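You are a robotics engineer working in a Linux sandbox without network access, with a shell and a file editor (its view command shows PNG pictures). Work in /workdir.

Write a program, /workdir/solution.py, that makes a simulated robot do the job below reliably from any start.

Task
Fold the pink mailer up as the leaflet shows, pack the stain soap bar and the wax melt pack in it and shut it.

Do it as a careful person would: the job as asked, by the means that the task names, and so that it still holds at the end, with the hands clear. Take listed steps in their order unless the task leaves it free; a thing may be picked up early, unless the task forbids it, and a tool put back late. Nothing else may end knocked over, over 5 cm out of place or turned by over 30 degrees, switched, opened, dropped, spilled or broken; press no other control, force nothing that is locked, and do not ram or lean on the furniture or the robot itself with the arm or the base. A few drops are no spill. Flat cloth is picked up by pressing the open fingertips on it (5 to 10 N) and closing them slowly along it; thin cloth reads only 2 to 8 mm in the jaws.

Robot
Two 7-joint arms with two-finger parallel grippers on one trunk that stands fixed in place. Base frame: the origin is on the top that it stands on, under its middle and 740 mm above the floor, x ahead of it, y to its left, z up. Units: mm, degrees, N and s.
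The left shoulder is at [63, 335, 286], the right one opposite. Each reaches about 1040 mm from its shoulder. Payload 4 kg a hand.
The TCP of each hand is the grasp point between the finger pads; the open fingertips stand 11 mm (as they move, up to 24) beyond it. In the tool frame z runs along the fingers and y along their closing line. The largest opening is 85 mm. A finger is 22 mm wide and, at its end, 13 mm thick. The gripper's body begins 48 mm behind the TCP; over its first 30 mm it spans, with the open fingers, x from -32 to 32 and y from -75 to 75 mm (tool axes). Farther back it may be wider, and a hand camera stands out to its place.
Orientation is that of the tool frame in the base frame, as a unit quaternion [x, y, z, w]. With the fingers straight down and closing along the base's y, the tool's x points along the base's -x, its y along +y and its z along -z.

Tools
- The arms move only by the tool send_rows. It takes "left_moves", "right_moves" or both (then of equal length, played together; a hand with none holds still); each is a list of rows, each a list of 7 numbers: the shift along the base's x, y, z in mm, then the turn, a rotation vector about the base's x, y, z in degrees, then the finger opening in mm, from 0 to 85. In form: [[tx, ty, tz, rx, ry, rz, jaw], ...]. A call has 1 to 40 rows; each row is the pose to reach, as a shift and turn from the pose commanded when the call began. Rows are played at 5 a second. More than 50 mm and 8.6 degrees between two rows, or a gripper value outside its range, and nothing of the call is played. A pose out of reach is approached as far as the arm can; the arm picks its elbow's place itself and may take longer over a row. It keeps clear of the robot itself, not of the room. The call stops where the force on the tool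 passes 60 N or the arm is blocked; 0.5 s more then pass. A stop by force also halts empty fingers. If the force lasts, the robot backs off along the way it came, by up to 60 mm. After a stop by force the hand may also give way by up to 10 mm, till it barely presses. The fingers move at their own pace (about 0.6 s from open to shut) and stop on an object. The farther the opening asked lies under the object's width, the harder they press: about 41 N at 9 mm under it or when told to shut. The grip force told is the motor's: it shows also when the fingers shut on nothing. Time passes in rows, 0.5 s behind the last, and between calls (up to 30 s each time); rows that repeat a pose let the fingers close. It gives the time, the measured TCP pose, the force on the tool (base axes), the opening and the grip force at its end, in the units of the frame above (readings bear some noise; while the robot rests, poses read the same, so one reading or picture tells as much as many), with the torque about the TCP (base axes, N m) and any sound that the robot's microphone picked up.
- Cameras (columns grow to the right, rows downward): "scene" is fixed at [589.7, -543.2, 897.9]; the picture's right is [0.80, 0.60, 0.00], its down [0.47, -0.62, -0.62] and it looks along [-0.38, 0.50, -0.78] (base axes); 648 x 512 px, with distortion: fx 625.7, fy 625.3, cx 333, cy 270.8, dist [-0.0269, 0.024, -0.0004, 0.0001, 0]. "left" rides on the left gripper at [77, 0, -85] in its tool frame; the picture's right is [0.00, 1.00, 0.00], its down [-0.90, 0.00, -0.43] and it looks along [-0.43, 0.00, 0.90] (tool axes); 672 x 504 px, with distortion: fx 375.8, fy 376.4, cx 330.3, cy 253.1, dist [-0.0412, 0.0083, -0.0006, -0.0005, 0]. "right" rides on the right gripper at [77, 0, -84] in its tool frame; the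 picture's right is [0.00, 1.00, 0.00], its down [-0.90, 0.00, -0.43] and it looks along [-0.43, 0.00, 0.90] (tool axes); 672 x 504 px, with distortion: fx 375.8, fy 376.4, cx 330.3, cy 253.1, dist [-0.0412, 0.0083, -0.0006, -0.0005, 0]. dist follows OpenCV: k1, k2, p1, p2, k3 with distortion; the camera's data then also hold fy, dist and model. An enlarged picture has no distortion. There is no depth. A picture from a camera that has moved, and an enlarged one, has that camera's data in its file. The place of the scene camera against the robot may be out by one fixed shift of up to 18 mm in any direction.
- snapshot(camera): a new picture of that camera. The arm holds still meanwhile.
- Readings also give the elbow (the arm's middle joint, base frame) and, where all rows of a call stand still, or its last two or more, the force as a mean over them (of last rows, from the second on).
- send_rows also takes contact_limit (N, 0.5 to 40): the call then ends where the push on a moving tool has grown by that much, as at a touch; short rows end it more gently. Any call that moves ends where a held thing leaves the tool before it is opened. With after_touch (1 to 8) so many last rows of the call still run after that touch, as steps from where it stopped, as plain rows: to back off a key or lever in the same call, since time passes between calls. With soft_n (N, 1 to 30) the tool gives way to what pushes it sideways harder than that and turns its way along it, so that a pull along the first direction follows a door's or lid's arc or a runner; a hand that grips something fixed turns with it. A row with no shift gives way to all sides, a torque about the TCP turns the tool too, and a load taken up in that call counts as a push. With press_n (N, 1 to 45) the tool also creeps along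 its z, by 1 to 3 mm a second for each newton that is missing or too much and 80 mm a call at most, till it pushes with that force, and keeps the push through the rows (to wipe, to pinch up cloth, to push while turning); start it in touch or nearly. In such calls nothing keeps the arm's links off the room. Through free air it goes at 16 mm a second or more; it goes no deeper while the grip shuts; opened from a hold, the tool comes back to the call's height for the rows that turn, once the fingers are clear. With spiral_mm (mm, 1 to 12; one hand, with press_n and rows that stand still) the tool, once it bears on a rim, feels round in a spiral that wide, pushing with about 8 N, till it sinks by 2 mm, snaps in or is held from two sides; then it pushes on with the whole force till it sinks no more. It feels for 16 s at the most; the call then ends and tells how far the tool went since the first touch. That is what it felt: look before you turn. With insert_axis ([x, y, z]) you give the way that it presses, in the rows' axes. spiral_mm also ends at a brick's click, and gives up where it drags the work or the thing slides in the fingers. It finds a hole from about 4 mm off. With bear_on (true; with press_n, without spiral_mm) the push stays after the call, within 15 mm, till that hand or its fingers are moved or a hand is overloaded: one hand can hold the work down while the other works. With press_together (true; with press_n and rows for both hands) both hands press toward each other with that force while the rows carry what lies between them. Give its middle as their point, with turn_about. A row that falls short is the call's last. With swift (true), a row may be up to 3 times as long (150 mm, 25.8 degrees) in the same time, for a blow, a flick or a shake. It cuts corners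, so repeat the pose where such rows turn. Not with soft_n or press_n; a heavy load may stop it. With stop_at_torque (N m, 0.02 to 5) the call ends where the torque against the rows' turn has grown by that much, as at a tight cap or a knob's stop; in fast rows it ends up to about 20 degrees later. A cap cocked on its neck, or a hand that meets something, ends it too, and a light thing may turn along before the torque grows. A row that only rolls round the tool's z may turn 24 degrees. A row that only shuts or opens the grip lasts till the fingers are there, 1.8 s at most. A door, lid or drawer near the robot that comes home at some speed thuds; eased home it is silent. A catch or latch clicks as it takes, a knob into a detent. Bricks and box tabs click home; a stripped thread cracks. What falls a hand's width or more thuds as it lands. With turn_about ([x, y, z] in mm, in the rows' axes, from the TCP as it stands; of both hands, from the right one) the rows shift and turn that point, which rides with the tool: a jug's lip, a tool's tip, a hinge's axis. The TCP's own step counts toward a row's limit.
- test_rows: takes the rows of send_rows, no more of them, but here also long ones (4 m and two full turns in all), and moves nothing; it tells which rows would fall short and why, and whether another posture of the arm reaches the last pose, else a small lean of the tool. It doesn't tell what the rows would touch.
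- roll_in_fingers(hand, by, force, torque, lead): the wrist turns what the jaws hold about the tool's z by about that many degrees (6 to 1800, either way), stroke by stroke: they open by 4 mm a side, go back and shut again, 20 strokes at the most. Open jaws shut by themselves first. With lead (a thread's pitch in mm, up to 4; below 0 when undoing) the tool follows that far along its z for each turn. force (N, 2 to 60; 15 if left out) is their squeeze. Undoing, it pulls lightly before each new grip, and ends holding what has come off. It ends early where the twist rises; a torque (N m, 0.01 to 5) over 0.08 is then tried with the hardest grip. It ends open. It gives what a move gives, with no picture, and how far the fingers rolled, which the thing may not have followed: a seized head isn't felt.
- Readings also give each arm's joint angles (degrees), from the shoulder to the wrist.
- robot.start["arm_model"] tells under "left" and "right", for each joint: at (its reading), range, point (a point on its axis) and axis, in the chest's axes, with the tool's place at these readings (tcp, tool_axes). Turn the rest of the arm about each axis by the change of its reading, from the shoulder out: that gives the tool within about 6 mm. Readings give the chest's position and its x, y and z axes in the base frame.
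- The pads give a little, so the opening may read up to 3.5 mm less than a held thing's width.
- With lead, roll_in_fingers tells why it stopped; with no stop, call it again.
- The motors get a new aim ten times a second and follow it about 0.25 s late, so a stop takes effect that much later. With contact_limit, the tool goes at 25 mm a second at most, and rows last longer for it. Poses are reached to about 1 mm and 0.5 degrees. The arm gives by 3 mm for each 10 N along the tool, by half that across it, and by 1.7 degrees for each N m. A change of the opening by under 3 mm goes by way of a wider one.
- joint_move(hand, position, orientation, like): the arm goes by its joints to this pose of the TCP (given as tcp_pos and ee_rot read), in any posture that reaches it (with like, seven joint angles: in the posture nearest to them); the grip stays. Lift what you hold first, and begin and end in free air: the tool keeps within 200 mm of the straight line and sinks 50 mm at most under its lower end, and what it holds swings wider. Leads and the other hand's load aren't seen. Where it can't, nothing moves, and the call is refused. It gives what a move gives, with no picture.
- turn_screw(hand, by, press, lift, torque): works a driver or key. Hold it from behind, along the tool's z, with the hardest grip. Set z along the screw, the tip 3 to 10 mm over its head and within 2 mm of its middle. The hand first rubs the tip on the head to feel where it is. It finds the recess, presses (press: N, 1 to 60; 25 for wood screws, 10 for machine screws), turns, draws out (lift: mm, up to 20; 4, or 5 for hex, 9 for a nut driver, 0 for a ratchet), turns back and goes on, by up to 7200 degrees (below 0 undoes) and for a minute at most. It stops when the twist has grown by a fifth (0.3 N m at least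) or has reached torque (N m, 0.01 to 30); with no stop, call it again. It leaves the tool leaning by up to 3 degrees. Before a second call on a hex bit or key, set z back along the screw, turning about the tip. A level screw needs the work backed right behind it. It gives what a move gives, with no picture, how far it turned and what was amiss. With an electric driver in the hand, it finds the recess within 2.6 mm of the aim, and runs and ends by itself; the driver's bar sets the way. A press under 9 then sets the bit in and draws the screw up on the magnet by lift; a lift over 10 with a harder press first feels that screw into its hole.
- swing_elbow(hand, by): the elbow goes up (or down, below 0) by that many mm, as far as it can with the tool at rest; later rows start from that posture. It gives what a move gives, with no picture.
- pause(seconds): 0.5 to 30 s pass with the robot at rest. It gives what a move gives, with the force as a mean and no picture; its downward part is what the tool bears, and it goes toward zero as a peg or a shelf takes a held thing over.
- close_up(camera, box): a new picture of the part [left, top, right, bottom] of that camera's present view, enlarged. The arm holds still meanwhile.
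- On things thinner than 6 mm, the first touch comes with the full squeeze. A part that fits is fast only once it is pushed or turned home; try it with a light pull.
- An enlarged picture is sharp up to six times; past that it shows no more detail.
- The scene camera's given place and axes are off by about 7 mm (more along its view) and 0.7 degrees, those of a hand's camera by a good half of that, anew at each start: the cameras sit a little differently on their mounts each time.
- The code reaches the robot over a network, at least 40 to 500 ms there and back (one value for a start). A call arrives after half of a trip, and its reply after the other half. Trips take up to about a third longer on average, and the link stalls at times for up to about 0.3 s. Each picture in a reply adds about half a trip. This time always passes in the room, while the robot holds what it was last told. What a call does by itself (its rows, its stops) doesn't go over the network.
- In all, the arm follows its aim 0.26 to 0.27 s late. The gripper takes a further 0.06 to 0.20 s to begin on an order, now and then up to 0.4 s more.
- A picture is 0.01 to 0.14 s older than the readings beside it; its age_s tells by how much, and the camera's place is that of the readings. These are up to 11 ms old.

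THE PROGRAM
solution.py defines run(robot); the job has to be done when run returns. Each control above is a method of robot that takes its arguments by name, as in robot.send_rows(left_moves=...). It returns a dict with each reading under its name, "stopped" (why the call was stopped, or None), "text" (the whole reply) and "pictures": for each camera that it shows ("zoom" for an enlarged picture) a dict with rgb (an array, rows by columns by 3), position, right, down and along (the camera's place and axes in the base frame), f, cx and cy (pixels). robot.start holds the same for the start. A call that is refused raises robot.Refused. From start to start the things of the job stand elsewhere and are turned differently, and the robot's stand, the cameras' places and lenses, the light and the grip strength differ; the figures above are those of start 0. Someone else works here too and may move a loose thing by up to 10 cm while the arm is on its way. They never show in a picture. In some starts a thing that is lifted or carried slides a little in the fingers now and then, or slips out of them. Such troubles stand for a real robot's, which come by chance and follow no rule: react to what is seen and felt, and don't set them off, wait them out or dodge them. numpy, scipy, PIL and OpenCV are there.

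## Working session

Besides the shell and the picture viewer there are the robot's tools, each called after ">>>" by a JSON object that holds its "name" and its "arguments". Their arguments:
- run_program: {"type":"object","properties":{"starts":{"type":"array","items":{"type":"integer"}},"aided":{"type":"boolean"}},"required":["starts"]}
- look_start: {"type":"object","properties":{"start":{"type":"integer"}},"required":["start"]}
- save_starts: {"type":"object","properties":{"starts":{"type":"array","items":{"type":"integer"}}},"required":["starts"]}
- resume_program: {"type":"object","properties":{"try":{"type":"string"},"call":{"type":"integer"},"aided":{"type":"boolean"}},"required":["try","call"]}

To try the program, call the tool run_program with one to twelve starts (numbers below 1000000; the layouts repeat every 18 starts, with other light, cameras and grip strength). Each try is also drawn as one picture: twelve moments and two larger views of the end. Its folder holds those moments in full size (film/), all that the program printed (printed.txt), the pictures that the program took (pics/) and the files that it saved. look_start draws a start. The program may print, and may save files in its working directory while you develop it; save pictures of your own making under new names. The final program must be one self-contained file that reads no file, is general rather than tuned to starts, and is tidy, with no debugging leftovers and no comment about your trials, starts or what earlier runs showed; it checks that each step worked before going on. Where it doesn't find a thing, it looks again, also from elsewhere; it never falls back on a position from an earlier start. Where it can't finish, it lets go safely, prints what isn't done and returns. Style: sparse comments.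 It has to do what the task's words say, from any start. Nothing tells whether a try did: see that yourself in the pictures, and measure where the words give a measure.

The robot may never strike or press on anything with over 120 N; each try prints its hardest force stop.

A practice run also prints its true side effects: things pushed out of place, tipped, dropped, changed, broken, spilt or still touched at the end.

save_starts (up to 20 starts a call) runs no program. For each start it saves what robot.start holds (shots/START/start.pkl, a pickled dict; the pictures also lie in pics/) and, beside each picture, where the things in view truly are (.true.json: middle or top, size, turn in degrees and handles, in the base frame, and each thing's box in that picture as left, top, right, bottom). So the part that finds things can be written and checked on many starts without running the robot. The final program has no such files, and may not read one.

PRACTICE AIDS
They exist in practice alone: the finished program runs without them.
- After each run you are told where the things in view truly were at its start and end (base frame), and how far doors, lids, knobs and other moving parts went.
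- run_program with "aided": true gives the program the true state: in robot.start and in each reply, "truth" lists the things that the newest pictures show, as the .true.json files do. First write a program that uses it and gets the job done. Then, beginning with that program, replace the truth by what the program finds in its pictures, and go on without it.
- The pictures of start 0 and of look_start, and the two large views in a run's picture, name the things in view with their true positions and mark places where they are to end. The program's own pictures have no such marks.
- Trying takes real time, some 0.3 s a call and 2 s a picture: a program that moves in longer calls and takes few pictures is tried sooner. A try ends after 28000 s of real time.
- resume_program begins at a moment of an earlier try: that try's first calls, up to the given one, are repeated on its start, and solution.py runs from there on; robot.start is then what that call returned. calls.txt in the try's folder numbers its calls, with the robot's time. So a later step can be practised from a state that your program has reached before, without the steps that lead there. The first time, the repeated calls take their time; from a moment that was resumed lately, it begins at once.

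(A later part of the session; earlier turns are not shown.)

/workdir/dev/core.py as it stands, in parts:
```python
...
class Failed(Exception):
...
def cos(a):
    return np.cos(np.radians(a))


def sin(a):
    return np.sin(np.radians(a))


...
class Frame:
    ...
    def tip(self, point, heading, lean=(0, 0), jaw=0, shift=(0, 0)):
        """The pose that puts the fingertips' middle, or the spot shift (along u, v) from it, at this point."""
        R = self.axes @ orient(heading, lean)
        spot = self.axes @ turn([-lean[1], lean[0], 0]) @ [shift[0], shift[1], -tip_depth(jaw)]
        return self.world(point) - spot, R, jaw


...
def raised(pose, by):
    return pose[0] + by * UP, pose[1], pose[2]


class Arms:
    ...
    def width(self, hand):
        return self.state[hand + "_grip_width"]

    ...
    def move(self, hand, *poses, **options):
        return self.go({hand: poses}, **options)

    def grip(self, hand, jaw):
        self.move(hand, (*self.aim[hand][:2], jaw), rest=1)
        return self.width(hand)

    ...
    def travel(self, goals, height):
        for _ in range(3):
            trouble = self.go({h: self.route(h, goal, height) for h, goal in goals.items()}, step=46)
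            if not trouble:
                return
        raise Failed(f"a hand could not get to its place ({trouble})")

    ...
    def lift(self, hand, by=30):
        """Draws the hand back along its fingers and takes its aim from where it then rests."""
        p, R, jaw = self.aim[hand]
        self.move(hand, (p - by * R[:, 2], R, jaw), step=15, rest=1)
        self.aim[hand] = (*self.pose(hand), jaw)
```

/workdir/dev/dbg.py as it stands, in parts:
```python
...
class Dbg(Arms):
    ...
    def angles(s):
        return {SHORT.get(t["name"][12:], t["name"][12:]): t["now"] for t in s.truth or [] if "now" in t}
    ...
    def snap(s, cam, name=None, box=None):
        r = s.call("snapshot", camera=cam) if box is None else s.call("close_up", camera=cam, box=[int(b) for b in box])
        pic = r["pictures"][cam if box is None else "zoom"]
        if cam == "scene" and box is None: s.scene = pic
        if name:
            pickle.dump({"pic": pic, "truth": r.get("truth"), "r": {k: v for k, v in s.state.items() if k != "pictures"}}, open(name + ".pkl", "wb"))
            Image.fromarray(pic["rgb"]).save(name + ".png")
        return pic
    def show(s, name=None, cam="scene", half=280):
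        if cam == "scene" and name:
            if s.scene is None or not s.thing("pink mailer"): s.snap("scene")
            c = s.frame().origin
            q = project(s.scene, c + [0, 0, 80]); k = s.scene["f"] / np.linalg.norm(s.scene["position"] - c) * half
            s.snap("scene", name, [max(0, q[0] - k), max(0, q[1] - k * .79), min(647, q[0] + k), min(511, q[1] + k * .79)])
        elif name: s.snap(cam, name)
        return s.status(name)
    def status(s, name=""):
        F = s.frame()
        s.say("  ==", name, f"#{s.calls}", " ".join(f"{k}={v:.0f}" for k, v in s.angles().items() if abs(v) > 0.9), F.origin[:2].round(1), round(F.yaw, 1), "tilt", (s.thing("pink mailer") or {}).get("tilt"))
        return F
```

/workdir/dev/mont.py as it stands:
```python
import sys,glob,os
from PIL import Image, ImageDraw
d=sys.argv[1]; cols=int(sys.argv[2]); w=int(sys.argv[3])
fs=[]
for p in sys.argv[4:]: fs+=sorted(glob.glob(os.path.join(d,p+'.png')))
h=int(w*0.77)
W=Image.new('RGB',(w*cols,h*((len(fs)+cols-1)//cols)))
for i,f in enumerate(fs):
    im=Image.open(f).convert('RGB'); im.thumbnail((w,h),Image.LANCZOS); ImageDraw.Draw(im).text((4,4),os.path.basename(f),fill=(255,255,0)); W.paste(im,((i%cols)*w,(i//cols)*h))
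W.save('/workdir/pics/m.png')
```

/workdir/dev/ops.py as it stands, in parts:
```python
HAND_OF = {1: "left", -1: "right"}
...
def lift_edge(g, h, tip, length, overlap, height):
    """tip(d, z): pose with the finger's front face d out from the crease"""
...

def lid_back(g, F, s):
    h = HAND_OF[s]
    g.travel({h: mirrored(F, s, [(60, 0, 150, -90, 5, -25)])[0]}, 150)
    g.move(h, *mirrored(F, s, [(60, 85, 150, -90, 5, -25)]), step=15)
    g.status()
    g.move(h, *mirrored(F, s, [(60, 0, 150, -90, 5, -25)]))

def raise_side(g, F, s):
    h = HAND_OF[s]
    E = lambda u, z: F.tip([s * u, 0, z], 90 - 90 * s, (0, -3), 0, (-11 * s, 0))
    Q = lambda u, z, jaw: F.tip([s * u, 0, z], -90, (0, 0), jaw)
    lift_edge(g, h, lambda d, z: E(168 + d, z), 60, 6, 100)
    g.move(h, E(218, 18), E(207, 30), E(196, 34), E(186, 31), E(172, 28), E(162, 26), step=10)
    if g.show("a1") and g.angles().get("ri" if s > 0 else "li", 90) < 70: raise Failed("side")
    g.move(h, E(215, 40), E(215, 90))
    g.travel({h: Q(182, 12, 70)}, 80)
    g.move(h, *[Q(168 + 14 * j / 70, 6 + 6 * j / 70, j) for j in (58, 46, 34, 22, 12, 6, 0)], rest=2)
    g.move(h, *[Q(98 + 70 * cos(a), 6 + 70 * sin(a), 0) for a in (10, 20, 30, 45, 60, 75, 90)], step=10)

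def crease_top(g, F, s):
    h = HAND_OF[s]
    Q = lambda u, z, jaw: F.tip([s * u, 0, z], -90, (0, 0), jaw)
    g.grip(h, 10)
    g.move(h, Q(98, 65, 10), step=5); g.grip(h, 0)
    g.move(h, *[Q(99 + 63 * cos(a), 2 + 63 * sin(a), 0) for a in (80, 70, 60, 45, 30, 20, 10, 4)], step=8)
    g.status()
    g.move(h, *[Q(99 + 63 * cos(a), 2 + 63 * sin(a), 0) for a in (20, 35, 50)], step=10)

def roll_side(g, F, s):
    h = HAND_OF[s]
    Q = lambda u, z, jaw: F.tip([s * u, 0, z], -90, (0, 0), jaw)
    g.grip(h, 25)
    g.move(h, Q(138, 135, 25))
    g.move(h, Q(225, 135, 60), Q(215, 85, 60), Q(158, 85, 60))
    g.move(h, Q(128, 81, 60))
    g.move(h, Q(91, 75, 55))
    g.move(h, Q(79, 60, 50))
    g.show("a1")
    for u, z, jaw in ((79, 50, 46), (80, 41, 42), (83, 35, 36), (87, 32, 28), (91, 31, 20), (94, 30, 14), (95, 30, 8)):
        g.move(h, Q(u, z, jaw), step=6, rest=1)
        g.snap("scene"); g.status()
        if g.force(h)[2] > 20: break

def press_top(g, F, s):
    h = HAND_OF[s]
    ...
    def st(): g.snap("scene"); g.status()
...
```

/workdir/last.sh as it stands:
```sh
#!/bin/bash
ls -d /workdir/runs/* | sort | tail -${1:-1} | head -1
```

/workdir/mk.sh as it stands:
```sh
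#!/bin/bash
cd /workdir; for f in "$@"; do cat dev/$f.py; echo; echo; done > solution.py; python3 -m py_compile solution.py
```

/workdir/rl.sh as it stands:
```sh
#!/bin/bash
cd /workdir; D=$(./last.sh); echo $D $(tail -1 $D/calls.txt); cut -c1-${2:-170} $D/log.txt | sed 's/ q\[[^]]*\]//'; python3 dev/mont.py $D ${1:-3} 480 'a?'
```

```bash
cd /workdir
cp dev/ops.py dev/ops_old.py
python3 - <<'EOF'
s=open('/workdir/dev/ops.py').read()
s=s[:s.index("def lid_back")]
s+='''def raise_side(g, F, s):
    h = HAND_OF[s]
    E = lambda u, z: F.tip([s * u, 0, z], 90 - 90 * s, (0, -3), 0, (-11 * s, 0))
    Q = lambda u, z, jaw=0, lean=0: F.tip([s * u, 0, z], -90, (s * lean, 0), jaw)
    lift_edge(g, h, lambda d, z: E(168 + d, z), 60, 6, 100)
    g.move(h, E(218, 18), E(207, 30), E(196, 34), E(186, 31), E(172, 28), E(162, 26), step=10)
    g.move(h, E(215, 40), E(215, 90))
    g.travel({h: Q(182, 12, 70)}, 80)
    g.move(h, *[Q(168 + 14 * j / 70, 6 + 6 * j / 70, j) for j in (58, 46, 34, 22, 12, 6, 0)], rest=2)
    if not 1.5 < g.width(h) < 6: raise Failed("side not pinched")
    g.move(h, *[Q(98 + 70 * cos(a), 6 + 70 * sin(a)) for a in (10, 20, 30, 45, 60, 75, 90)], step=10); g.st()
    g.grip(h, 10)
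    g.move(h, Q(98, 65, 10), step=5); g.grip(h, 0)
    g.move(h, *[Q(99 + 63 * cos(a), 2 + 63 * sin(a)) for a in (80, 70, 60, 45, 30, 20, 10, 4)], step=8); g.st()
    g.move(h, Q(160, 6, 0, -14), Q(158, 6, 0, -28), step=3, rest=2); g.st()
    g.move(h, Q(162, 6, 0, -14), Q(162, 7), step=5)

def roll_side(g, F, s):
    h = HAND_OF[s]
    Q = lambda u, z, jaw=0: F.tip([s * u, 0, z], -90, (0, 0), jaw)
    O = lambda u, z, jaw, lean=0: F.tip([s * u, 0, z], -90, (s * lean, -lean / 4), jaw, (s * jaw / 2, 0))
    g.move(h, *[Q(98 + 66 * cos(a), 3 + 66 * sin(a)) for a in (12, 20, 35, 50, 70, 90)], step=8); g.st()
    g.move(h, Q(98, 70, 25), rest=1)
    g.move(h, Q(104, 100, 35), Q(110, 145, 35)); g.st()
    g.move(h, O(240, 120, 55, 20), O(235, 44, 55, 35))
    g.move(h, O(170, 42, 55, 35), O(137, 42, 55, 35), O(124, 49, 55, 35), O(111, 54, 55, 35), O(101, 55, 55, 35), step=12); g.st()
    g.move(h, *[O(100.5, *r) for r in ((55, 50, 20), (55, 48, 10), (52, 46), (42, 42), (30, 37), (20, 35), (13, 33))], step=6); g.st()
    g.move(h, Q(88, 12, 24), Q(91, 12, 12), Q(93, 12, 0), step=2, rest=3); g.st()
    g.move(h, Q(94, 13, 26), rest=1)
    g.move(h, Q(94, 85, 26)); g.st()

def seat(g, F, s):
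    h = HAND_OF[s]
    P = lambda z: F.tip([s * 95, 0, z], -90, (s * 6, -25))
    g.move(h, P(82), rest=1)
    g.move(h, P(70), P(58), step=4, rest=2); g.st()
'''
open('/workdir/dev/ops.py','w').write(s)
s=open('/workdir/dev/dbg.py').read()
s=s.replace("    def status(s,","    def st(s):\n        if s.truth: s.snap('scene'); return s.status()\n    def status(s,")
s=s.replace('for k, v in s.angles().items() if abs(v) > 0.9), F.origin[:2].round(1)','for k, v in sorted(s.angles().items()) if abs(v) > 2.5), F.origin[:2].round(1).tolist()')
open('/workdir/dev/dbg.py','w').write(s)
EOF
cat > dev/e27.py <<'EOF'
def run(robot):
    g = Dbg(robot); F = g.st()
    g.lift("left", 10)
    seat(g, F, 1)
    g.lift("right", 50)
    F = g.st()
    raise_side(g, F, -1)
    roll_side(g, F, -1)
    seat(g, F, -1)
    g.show("a0")
    g.lift("right", 60); g.lift("left", 60)
    g.show("a1")
EOF
./mk.sh core dbg ops e27
```

```text
(no output)
```

>>> {"name": "resume_program", "arguments": {"try": "049_start10", "call": 167, "aided": true}}

```text
start 10: the program ran to its end; ended at 377 s after 48 calls; force stops 0; side effects: none; picture: runs/050_start10/film.png
truly, at the start (base frame, mm): pink mailer middle [214.0, 93.0, 2.0], turned 112.0 degrees; stain soap bar middle [166.0, 394.0, 10.0], turned -157.0 degrees; pink mailer inside top [210.0, 92.0, 3.0], turned 112.0 degrees; wax melt pack middle [89.0, -202.0, 10.0], turned -3.0 degrees; pink mailer left front ear middle [343.0, 15.0, 2.0], turned to -0.0 degrees (shut 90.0, open 0.0); pink mailer front wall middle [298.0, 128.0, 2.0], turned to 0.0 degrees (shut 90.0, open 0.0); pink mailer left outer wall middle [264.0, -27.0, 2.0], turned to -0.0 degrees (shut 90.0, open 0.0); pink mailer left wall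 top middle [277.0, -59.0, 2.0], turned to 0.0 degrees (shut 90.0, open 0.0); pink mailer left inner wall middle [290.0, -91.0, 2.0], turned to 0.0 degrees (shut 90.0, open 0.0); pink mailer left back ear middle [178.0, -53.0, 2.0], turned to 0.0 degrees (shut 90.0, open 0.0); pink mailer right front ear middle [250.0, 239.0, 2.0], turned to -0.0 degrees (shut 90.0, open 0.0); pink mailer back wall middle [130.0, 59.0, 2.0], turned to -0.0 degrees (shut 90.0, open 0.0); pink mailer right outer wall middle [165.0, 213.0, 2.0], turned to -0.0 degrees (shut 90.0, open 0.0); pink mailer right wall top middle [151.0, 246.0, 2.0], turned to 0.0 degrees (shut 90.0, open 0.0); pink mailer left lid wing middle [90.0, -77.0, 2.0], turned to 0.0 degrees (shut 90.0, open 0.0)
truly, at the end (base frame, mm): pink mailer middle [279.0, 67.0, 2.0], turned 90.0 degrees; stain soap bar middle [166.0, 394.0, 10.0], turned -157.0 degrees; pink mailer inside top [275.0, 67.0, 3.0], turned 90.0 degrees; wax melt pack middle [89.0, -202.0, 10.0], turned -3.0 degrees; pink mailer left inner wall middle [279.0, -108.0, 43.0], turned to 5.3 degrees (shut 90.0, open 0.0); pink mailer right wall top middle [279.0, 162.0, 64.0], turned to 91.9 degrees (shut 90.0, open 0.0); pink mailer front wall middle [341.0, 67.0, 33.0], turned to 85.1 degrees (shut 90.0, open 0.0); pink mailer lid middle [215.0, 67.0, 122.0], turned to 6.0 degrees (shut 90.0, open 0.0); pink mailer right front ear middle [314.0, 162.0, 34.0], turned to 89.5 degrees (shut 90.0, open 0.0); pink mailer left front ear middle [316.0, -38.0, 34.0], turned to 68.5 degrees (shut 90.0, open 0.0); pink mailer left lid wing middle [214.0, -43.0, 122.0], turned to -1.4 degrees (shut 90.0, open 0.0); pink mailer right inner wall middle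 [279.0, 158.0, 33.0], turned to 87.5 degrees (shut 90.0, open 0.0); pink mailer right outer wall middle [279.0, 166.0, 33.0], turned to 89.5 degrees (shut 90.0, open 0.0); pink mailer left wall top middle [279.0, -96.0, 11.0], turned to 58.6 degrees (shut 90.0, open 0.0); pink mailer tuck flap middle [216.0, 67.0, 207.0], turned to 0.3 degrees (shut 90.0, open 0.0); pink mailer right back ear middle [243.0, 162.0, 34.0], turned to 89.5 degrees (shut 90.0, open 0.0)
truly, parts that move: pink mailer left front ear turns from 90 (shut) to 0 (open) degrees: -0 at the start, -0 to 70.4 on the way, 68.5 at the end; pink mailer front wall turns from 90 (shut) to 0 (open) degrees: 0 at the start, 0 to 89.8 on the way, 85.1 at the end; pink mailer left outer wall turns from 90 (shut) to 0 (open) degrees: -0 at the start, -0.1 to 6.3 on the way, 5.6 at the end; pink mailer left wall top turns from 90 (shut) to 0 (open) degrees: 0 at the start, -1.1 to 70.5 on the way, 58.6 at the end; pink mailer left inner wall turns from 90 (shut) to 0 (open) degrees: 0 at the start, -15.5 to 92.4 on the way, 5.3 at the end; pink mailer left back ear turns from 90 (shut) to 0 (open) degrees: 0 at the start, 0 to 68.5 on the way, 67.5 at the end; pink mailer right front ear turns from 90 (shut) to 0 (open) degrees: -0 at the start, -0 to 90 on the way, 89.5 at the end; pink mailer back wall turns from 90 (shut) to 0 (open) degrees: -0 at the start, -0 to 85.8 on the way, 84.6 at the end
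```

```bash
cd /workdir && ./rl.sh 2 | sed 's/ tilt 0//'
```

```text
/workdir/runs/050_start10 215 376.4 s close_up
  ==  #1 L=5 lbe=68 lfe=70 rbe=90 rfe=90 ri=88 ro=90 rt=92 [283.0, -4.0] 90.0
#2 t298 l tip[97,1,85] e[0.5,0.1,-0.8] F[-0.7,-0.9,0.1] w0.0 rt=92 lfe=70 lbe=68 ro=90 ri=88 rbe=90 rfe=90 L=5
#3 t300 l tip[95,0,82] e[-0.4,-0.1,0.1] F[-0.9,1.1,0.5] w0.0 
#4 t302 l tip[95,0,70] e[-0.4,-0.2,11.7] F[2.7,3.7,32.4] w0.0 
  ==  #5 F=90 lbe=68 lfe=70 rbe=90 rfe=90 ri=88 ro=90 rt=92 [283.0, -4.0] 90.0
#6 t304 r tip[-105,0,105] e[0.2,-0.6,-2.1] F[-0.1,0.2,0.1] w45.9 lbe=66 lfe=68 F=90 B=86
  ==  #7 B=86 F=90 L=5 lbe=66 lfe=68 rbe=90 rfe=90 ri=88 ro=90 rt=92 [283.0, -4.0] 90.0
#8 t307 r tip[-248,0,14] e[-1.1,-0.2,-0.1] F[0.6,0.3,-0.3] w0.0 
#9 t308 r tip[-247,1,0] e[-0.1,0.8,2.2] F[0.4,1.8,6.7] w0.0 
#10 t310 r tip[-240,1,0] e[-6.8,0.7,2.1] F[-16.1,0.1,11.8] w0.0 
#11 t312 r tip[-203,-3,54] e[-1.1,0.9,-0.7] F[-1.7,-0.3,0.4] w0.0 li=55 lt=12 lo=2
#12 t313 r tip[-245,-4,14] e[-1.1,0.5,0.0] F[-0.5,-0.3,0.1] w0.0 li=24 lt=0 lo=0
#13 t316 r tip[-174,-2,26] e[-0.8,0.7,-0.1] F[-2.6,-0.8,0.4] w0.0 li=92 lt=12
#14 t318 r tip[-228,-2,90] e[-1.1,0.8,-0.1] F[-0.2,0.4,-0.4] w0.0 li=44 lt=1
#15 t322 r tip[-182,-1,11] e[0.2,1.3,-0.6] F[-0.6,-0.1,-0.5] w70.2 
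#16 t325 r tip[-168,-2,7] e[0.1,0.5,0.9] F[0.3,0.2,2.7] w3.5 li=83 lt=7
#17 t328 r tip[-156,-1,76] e[-0.6,1.3,-0.0] F[-0.6,0.4,-0.6] w2.7 li=1 lt=70 lo=6 F=85 lbe=68
  ==  #18 B=85 F=85 L=5 lbe=68 lfe=69 lo=6 lt=70 rbe=90 rfe=90 ri=87 ro=90 rt=92 [281.0, 53.0] 90.0 tilt 12
#19 t331 r tip[-172,-1,76] e[-0.6,1.0,-0.1] F[-0.0,-0.2,-0.1] w10.2 li=4 lt=59
#20 t332 r tip[-172,-1,65] e[-0.9,1.4,-0.1] F[-0.9,-0.1,0.7] w10.2 lo=4
#21 t334 r tip[-171,-1,65] e[-0.3,0.6,0.3] F[-0.1,0.1,0.1] w0.0 
#22 t338 r tip[-240,-2,6] e[-0.7,0.9,-0.3] F[-0.3,-0.7,1.2] w0.0 li=-10 lt=38 lo=0
  ==  #23 B=85 F=85 L=5 lfe=69 li=-10 lt=38 rbe=90 rfe=90 ri=87 ro=90 rt=92 [280.0, 73.2] 90.0
#24 t341 r tip[-250,0,6] e[-0.3,0.5,0.5] F[0.1,0.3,0.6] w0.0 li=-16 lt=28
  ==  #25 B=85 F=85 L=6 lbe=68 lfe=69 li=-16 lt=28 rbe=90 rfe=90 ri=87 ro=90 rt=92 [279.0, 87.4] 90.8
#26 t343 r tip[-255,-2,7] e[-0.8,0.5,0.2] F[0.0,0.2,-0.1] w0.0 li=-8 lt=42 lo=3
#27 t347 r tip[-190,-3,69] e[-0.3,0.7,-0.4] F[-0.1,0.1,1.2] w0.0 lt=44
  ==  #28 B=85 F=85 L=6 lbe=68 lfe=69 li=-7 lo=3 lt=44 rfe=90 ri=87 ro=90 rt=92 [278.8, 87.8] 90.3
#29 t349 r tip[-190,-3,70] e[-0.6,0.4,-0.0] F[-0.3,0.1,-1.1] w24.7 
#30 t350 r tip[-203,-3,145] e[-1.2,0.1,-0.2] F[0.3,-0.0,-0.1] w34.9 
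  ==  #31 B=85 F=85 L=6 lbe=68 lfe=69 li=-7 rbe=90 rfe=90 ri=87 ro=90 rt=92 [278.9, 87.8] 90.3
#32 t353 r tip[-304,-3,60] e[-0.2,1.1,0.2] F[0.7,0.4,0.0] w54.6 
#33 t357 r tip[-185,-3,71] e[0.7,1.3,0.0] F[-0.2,0.2,0.2] w54.6 li=-5 lt=48
  ==  #34 B=85 F=85 L=6 lbe=68 lfe=69 li=-5 lt=48 rfe=90 ri=87 ro=90 rt=92 [276.2, 103.0] 91.1
#35 t361 r tip[-191,-3,15] e[0.0,0.3,1.7] F[-0.1,0.0,5.5] w34.3 li=3 lt=45 lo=-0
  ==  #36 B=85 F=85 L=6 lbe=68 lfe=69 li=3 lt=45 rbe=90 rfe=90 ri=88 ro=90 rt=92 [276.8, 102.8] 90.8
#37 t364 r tip[-164,-3,12] e[0.7,0.9,0.4] F[1.2,0.8,3.2] w2.8 li=25 lt=64
  ==  #38 B=85 F=85 L=6 lbe=68 lfe=68 li=25 lt=64 rbe=90 rfe=90 ri=88 ro=90 rt=92 [279.0, 68.0] 90.0
#39 t366 r tip[-165,-3,13] e[0.2,0.8,-0.3] F[-0.9,0.1,0.3] w26.1 li=11 lo=4
#40 t367 r tip[-165,-3,85] e[-0.4,0.9,0.1] F[0.8,0.0,1.0] w26.1 li=6 lt=59
  ==  #41 B=85 F=85 L=6 lbe=68 lfe=68 li=6 lt=59 rbe=90 rfe=90 ri=88 ro=90 rt=92 [279.0, 67.0] 90.0
#42 t369 r tip[-167,-4,82] e[-0.7,0.3,-0.3] F[-0.4,-0.0,-0.2] w0.0 lo=6
#43 t372 r tip[-166,-3,58] e[0.0,0.9,-0.5] F[-0.3,0.2,-0.1] w0.0 
  ==  #44 B=85 F=85 L=6 lbe=68 lfe=68 li=5 lo=6 lt=59 rbe=90 rfe=90 ri=88 ro=90 rt=92 [279.0, 67.0] 90.0
  == a0 #45 B=85 F=85 L=6 lbe=68 lfe=68 li=5 lo=6 lt=59 rbe=90 rfe=90 ri=88 ro=90 rt=92 [279.0, 67.0] 90.0
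#46 t374 r tip[-173,-28,112] e[-0.5,1.0,0.2] F[-0.7,0.9,0.1] w0.0 
#47 t376 l tip[30,-29,112] e[0.1,0.1,-0.1] F[0.2,0.4,0.1] w0.0 
  == a1 #48 F=85 L=6 lfe=68 li=5 lt=59 rbe=90 rfe=90 ri=88 ro=90 rt=92 [279.0, 67.0] 90.0
```

```bash
cd /workdir
cat >> dev/ops.py <<'EOF'

def flatten_ears(g, F, s):
    h = HAND_OF[s]
    sweep = ((128, 25), (108, 25), (85, 22), (68, 26), (56, 35), (52, 44.5))
    for side, lean in ((1, -24), (-1, 0)):
        path = [F.tip([s * u, side * v, 32], -90, (s * 8, lean)) for u, v in sweep]
        if side > 0: g.travel({h: path[0]}, 100)
        g.move(h, *path, step=10, rest=1); g.st()
        g.move(h, *path[-2::-1], step=16); g.st()

def hold(g, F, s, point, lean, height=100):
    h = HAND_OF[s]
    pose = F.tip([s * point[0], *point[1:]], -90, (s * lean[0], lean[1]))
    g.travel({h: raised(pose, 12)}, height)
    g.move(h, pose, raised(pose, -12), step=4, rest=1)
EOF
cat > dev/e27.py <<'EOF'
def run(robot):
    g = Dbg(robot); F = g.st()
    g.lift("left", 10)
    seat(g, F, 1)
    g.lift("right", 50)
    F = g.st()
    flatten_ears(g, F, -1)
    g.move("right", F.tip([-170, -20, 90], -90))
    g.move("left", raised(g.aim["left"], 30))
    hold(g, F, 1, (40, 5, 6), (2, -22), 85); F = g.st()
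    raise_side(g, F, -1)
    g.move("left", raised(g.aim["left"], 30))
    hold(g, F, 1, (95, 0, 70), (6, -25), 85); F = g.st()
    roll_side(g, F, -1)
    seat(g, F, -1)
    g.show("a0")
    g.lift("right", 60); g.lift("left", 60)
    g.show("a1")
EOF
./mk.sh core dbg ops e27
```

```text
(no output)
```

>>> {"name": "resume_program", "arguments": {"try": "049_start10", "call": 167, "aided": true}}

```text
start 10: the program ran to its end; ended at 410 s after 66 calls; force stops 0; side effects: none; picture: runs/051_start10/film.png
truly, at the start (base frame, mm): pink mailer middle [214.0, 93.0, 2.0], turned 112.0 degrees; stain soap bar middle [166.0, 394.0, 10.0], turned -157.0 degrees; pink mailer inside top [210.0, 92.0, 3.0], turned 112.0 degrees; wax melt pack middle [89.0, -202.0, 10.0], turned -3.0 degrees; pink mailer left front ear middle [343.0, 15.0, 2.0], turned to -0.0 degrees (shut 90.0, open 0.0); pink mailer front wall middle [298.0, 128.0, 2.0], turned to 0.0 degrees (shut 90.0, open 0.0); pink mailer left outer wall middle [264.0, -27.0, 2.0], turned to -0.0 degrees (shut 90.0, open 0.0); pink mailer left wall top middle [277.0, -59.0, 2.0], turned to 0.0 degrees (shut 90.0, open 0.0); pink mailer left inner wall middle [290.0, -91.0, 2.0], turned to 0.0 degrees (shut 90.0, open 0.0); pink mailer left back ear middle [178.0, -53.0, 2.0], turned to 0.0 degrees (shut 90.0, open 0.0); pink mailer right front ear middle [250.0, 239.0, 2.0], turned to -0.0 degrees (shut 90.0, open 0.0); pink mailer back wall middle [130.0, 59.0, 2.0], turned to -0.0 degrees (shut 90.0, open 0.0); pink mailer right outer wall middle [165.0, 213.0, 2.0], turned to -0.0 degrees (shut 90.0, open 0.0); pink mailer right wall top middle [151.0, 246.0, 2.0], turned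 to 0.0 degrees (shut 90.0, open 0.0); pink mailer left lid wing middle [90.0, -77.0, 2.0], turned to 0.0 degrees (shut 90.0, open 0.0)
truly, at the end (base frame, mm): pink mailer middle [285.0, -1.0, 2.0], turned 89.0 degrees; stain soap bar middle [166.0, 394.0, 10.0], turned -157.0 degrees; pink mailer inside top [281.0, -1.0, 3.0], turned 89.0 degrees; wax melt pack middle [89.0, -202.0, 10.0], turned -3.0 degrees; pink mailer right wall top middle [287.0, 95.0, 64.0], turned to 93.0 degrees (shut 90.0, open 0.0); pink mailer left wall top middle [283.0, -96.0, 64.0], turned to 93.1 degrees (shut 90.0, open 0.0); pink mailer right lid wing middle [228.0, 111.0, 123.0], turned to 0.4 degrees (shut 90.0, open 0.0); pink mailer left lid wing middle [223.0, -110.0, 123.0], turned to -0.3 degrees (shut 90.0, open 0.0); pink mailer left front ear middle [318.0, -97.0, 34.0], turned to 89.5 degrees (shut 90.0, open 0.0); pink mailer right front ear middle [322.0, 94.0, 34.0], turned to 89.5 degrees (shut 90.0, open 0.0); pink mailer right outer wall middle [287.0, 98.0, 33.0], turned to 89.5 degrees (shut 90.0, open 0.0); pink mailer right inner wall middle [287.0, 91.0, 33.0], turned to 86.3 degrees (shut 90.0, open 0.0); pink mailer left outer wall middle [283.0, -99.0, 33.0], turned to 89.5 degrees (shut 90.0, open 0.0); pink mailer left inner wall middle [283.0, -92.0, 33.0], turned to 86.2 degrees (shut 90.0, open 0.0); pink mailer right back ear middle [253.0, 95.0, 33.0], turned to 89.5 degrees (shut 90.0, open 0.0); pink mailer left back ear middle [249.0, -95.0, 33.0], turned to 89.5 degrees (shut 90.0, open 0.0)
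truly, parts that move: pink mailer left front ear turns from 90 (shut) to 0 (open) degrees: -0 at the start, -0 to 172 on the way, 89.5 at the end; pink mailer front wall turns from 90 (shut) to 0 (open) degrees: 0 at the start, 0 to 89.8 on the way, 85.2 at the end; pink mailer left outer wall turns from 90 (shut) to 0 (open) degrees: -0 at the start, -0 to 90.5 on the way, 89.5 at the end; pink mailer left wall top turns from 90 (shut) to 0 (open) degrees: 0 at the start, -2.9 to 94.6 on the way, 93.1 at the end; pink mailer left inner wall turns from 90 (shut) to 0 (open) degrees: 0 at the start, -20.5 to 108.2 on the way, 86.2 at the end; pink mailer left back ear turns from 90 (shut) to 0 (open) degrees: 0 at the start, 0 to 172 on the way, 89.5 at the end; pink mailer right front ear turns from 90 (shut) to 0 (open) degrees: -0 at the start, -0 to 90 on the way, 89.5 at the end; pink mailer back wall turns from 90 (shut) to 0 (open) degrees: -0 at the start, -0 to 89.2 on the way, 87.6 at the end
```

```bash
cd /workdir && ./rl.sh 2 | sed 's/ tilt 0//; s/ rbe=90//; s/ rfe=90//; s/ ri=8[78] ro=90 rt=92//'
```

```text
/workdir/runs/051_start10 233 409.2 s close_up
  ==  #1 L=5 lbe=68 lfe=70 [283.0, -4.0] 90.0
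#2 t298 l tip[97,1,85] e[0.5,0.1,-0.8] F[-0.7,-0.9,0.1] w0.0 rt=92 lfe=70 lbe=68 ro=90 ri=88 L=5
#3 t300 l tip[95,0,82] e[-0.3,0.0,0.2] F[-1.1,0.9,0.5] w0.0 
#4 t302 l tip[94,0,70] e[-0.6,0.1,11.7] F[2.7,3.8,32.3] w0.0 
  ==  #5 F=90 lbe=68 lfe=70 [283.0, -4.0] 90.0
#6 t304 r tip[-106,0,105] e[-0.2,-0.2,-2.0] F[0.5,-0.6,-0.1] w45.9 lbe=65 lfe=67 F=89 B=85
  ==  #7 B=85 F=89 L=5 lbe=65 lfe=67 [283.0, -4.0] 90.0
#8 t309 r tip[-128,26,32] e[-0.5,0.7,-0.1] F[-0.2,0.3,0.3] w0.0 lbe=68
#9 t312 r tip[-53,42,32] e[-0.5,-1.6,0.2] F[-2.5,-3.2,0.1] w0.0 lbe=172 B=89
  ==  #10 B=89 F=89 L=6 lbe=172 lfe=67 [282.8, -4.0] 89.7
#11 t315 r tip[-129,24,32] e[-0.7,1.1,-0.5] F[1.0,-0.2,-0.1] w0.0 lbe=92
  ==  #12 L=6 lbe=92 lfe=67 [282.7, -4.0] 89.2
#13 t320 r tip[-52,-42,32] e[-0.8,1.7,-0.1] F[-1.6,2.6,1.6] w0.0 lfe=172 F=85
  ==  #14 B=89 F=85 L=6 lbe=92 lfe=172 [283.2, -4.4] 90.0
#15 t323 r tip[-127,-24,32] e[0.2,0.7,-0.5] F[-0.9,0.1,-0.3] w0.0 lfe=92
  ==  #16 L=6 lbe=92 lfe=92 [283.3, -4.3] 90.0
#17 t324 r tip[-169,-20,90] e[0.3,-0.0,-0.1] F[0.0,-0.1,-0.4] w0.0 
#18 t326 l tip[95,0,88] e[-0.4,0.0,-0.1] F[-0.4,0.2,-0.2] w0.0 
#19 t327 l tip[40,6,19] e[-0.5,0.7,0.8] F[0.1,0.4,-0.3] w0.0 
#20 t329 l tip[40,5,6] e[-0.5,-0.2,12.2] F[5.6,2.1,30.6] w0.0 
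  ==  #21 B=89 F=85 L=6 lfe=92 [283.2, -4.4] 90.0
#22 t333 r tip[-247,0,13] e[-0.5,0.4,-0.6] F[-0.1,0.1,-0.5] w0.0 
#23 t335 r tip[-246,0,0] e[0.7,0.6,2.0] F[1.3,1.3,8.9] w0.0 
#24 t336 r tip[-240,1,0] e[-6.7,0.5,2.2] F[-17.1,0.4,9.8] w0.0 
#25 t338 r tip[-202,1,55] e[-0.7,0.3,0.1] F[-2.4,-1.3,1.6] w0.0 li=54 lt=13 lo=2
#26 t340 r tip[-243,0,14] e[-0.1,-0.1,-0.5] F[0.5,0.3,0.5] w0.0 li=24 lt=0 lo=0
#27 t343 r tip[-174,0,26] e[-0.5,0.1,0.2] F[-2.6,-0.3,1.4] w0.0 li=94 lt=12
#28 t345 r tip[-226,0,90] e[-0.4,0.2,0.0] F[0.1,0.3,0.5] w0.0 li=46 lt=1
#29 t349 r tip[-182,0,11] e[-0.3,0.2,-0.7] F[-0.0,0.2,0.6] w70.1 
#30 t351 r tip[-168,0,6] e[-0.5,0.2,0.3] F[-0.1,0.7,2.0] w3.2 li=83 lt=6
#31 t355 r tip[-98,0,75] e[-0.4,0.4,-0.4] F[-2.4,-1.9,1.3] w3.2 li=3 lt=-3 lo=90
  ==  #32 B=89 F=85 lbe=92 lfe=92 li=3 lo=90 lt=-3 [283.2, -4.6] 89.7
#33 t357 r tip[-98,0,76] e[-0.0,0.9,0.1] F[-2.4,-0.6,0.8] w10.4 li=14 lo=87
#34 t359 r tip[-97,-1,70] e[0.1,0.4,4.7] F[-2.0,0.2,12.9] w10.4 li=12 lt=-1
#35 t360 r tip[-98,-1,69] e[-0.4,0.4,4.3] F[-4.1,-0.5,13.0] w3.3 li=-0 lo=90 lw=-2
#36 t364 r tip[-166,0,7] e[-4.2,1.2,0.4] F[-11.0,-2.8,2.4] w3.4 li=47 lt=42 lo=2 B=88 L=8
  ==  #37 B=88 F=85 L=8 lbe=92 lfe=92 li=47 lt=42 [283.8, -4.6] 89.2
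#38 t367 r tip[-164,-1,7] e[-5.8,0.9,0.8] F[-9.0,-0.5,4.1] w3.4 lt=73 lo=-0 lw=0
  ==  #39 B=88 F=85 lbe=92 lfe=92 li=46 lt=73 [283.8, -4.6] 89.2
#40 t369 r tip[-165,-1,7] e[-3.2,1.1,0.2] F[-5.8,0.0,0.7] w3.4 li=32 lt=58
#41 t370 l tip[37,5,24] e[-0.1,-0.2,0.1] F[0.2,0.7,0.3] w0.0 li=36 lt=53
#42 t372 l tip[92,0,82] e[0.2,0.5,-0.4] F[-0.4,-1.2,-0.9] w0.0 lt=51
#43 t374 l tip[91,-1,69] e[-0.9,-0.1,11.4] F[3.7,2.2,29.7] w0.0 li=38
  ==  #44 L=7 lbe=92 lfe=92 li=38 lt=50 [282.3, -1.0] 90.0
#45 t379 r tip[-100,0,70] e[-2.7,0.2,1.3] F[-8.1,-0.5,3.7] w3.2 li=-20 lt=24 rt=94 lo=86
  ==  #46 L=7 lbe=92 lfe=92 li=-20 lo=86 lt=24 ri=87 ro=90 rt=94 [282.0, -1.0] 90.0
#47 t381 r tip[-99,0,71] e[-1.6,0.7,1.2] F[-4.9,-0.0,3.0] w25.3 li=-1 lt=35 lo=75
#48 t383 r tip[-111,0,145] e[-0.8,0.8,0.2] F[0.8,-0.1,-0.4] w35.2 li=5 lt=37
  ==  #49 B=88 F=85 L=7 li=5 lt=37 ri=86 ro=90 rt=94 [282.0, -1.0] 90.0
#50 t386 r tip[-212,-2,61] e[0.0,-0.2,0.8] F[0.7,-0.4,0.0] w55.1 lo=40
#51 t390 r tip[-79,-1,71] e[-0.3,1.2,-0.2] F[0.6,-0.1,0.5] w55.1 lt=49 li=22 lo=89
  ==  #52 L=7 lbe=92 lfe=92 li=22 lo=89 lt=49 ri=86 ro=90 rt=94 [282.3, -1.0] 89.7
#53 t394 r tip[-84,0,13] e[-0.2,0.5,0.4] F[-0.5,1.6,2.5] w32.9 li=61 lt=95 lbe=90 lfe=89
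  ==  #54 B=88 F=85 lbe=90 lfe=89 li=60 lo=89 lt=95 ri=86 ro=90 rt=94 [282.2, -1.0] 89.7
#55 t397 r tip[-95,0,13] e[-1.9,0.5,1.1] F[-5.4,1.9,6.6] w9.6 li=108 lt=72
  ==  #56 B=88 lbe=90 lfe=90 li=108 lo=90 lt=72 ri=86 ro=90 rt=94 [282.2, -1.1] 89.7
#57 t398 r tip[-94,0,12] e[0.4,0.3,-0.6] F[-0.3,0.7,0.0] w25.7 li=105 lt=74
#58 t400 r tip[-94,-1,85] e[0.2,-0.2,-0.1] F[-0.2,-0.8,0.7] w25.7 L=5
  ==  #59 L=5 lbe=90 lfe=90 li=104 lo=90 lt=75 ri=86 ro=90 rt=94 [282.3, -1.0] 89.7
#60 t402 r tip[-95,0,82] e[-0.1,-0.0,-0.2] F[0.0,0.0,-0.5] w0.0 
   SOUND 61 heard: click, click
#61 t404 r tip[-93,0,70] e[1.9,0.2,11.5] F[0.5,2.8,29.2] w0.0 lt=94 li=87
    ['heard: click, click']
  ==  #62 L=5 lbe=90 lfe=90 li=87 lo=90 lt=94 ri=86 ro=90 rt=94 [282.3, -1.0] 89.7
  == a0 #63 L=5 lbe=90 lfe=90 li=87 lo=90 lt=94 ri=86 ro=90 rt=94 [282.3, -1.0] 89.7
#64 t407 r tip[-100,-25,112] e[0.5,0.7,0.2] F[-0.1,0.3,0.1] w0.0 
#65 t409 l tip[97,-22,112] e[-0.7,0.2,0.3] F[-0.2,0.2,-0.6] w0.0 
  == a1 #66 lbe=90 lfe=90 li=86 lo=90 lt=93 ri=86 ro=90 rt=93 [285.0, -0.7] 88.9
```

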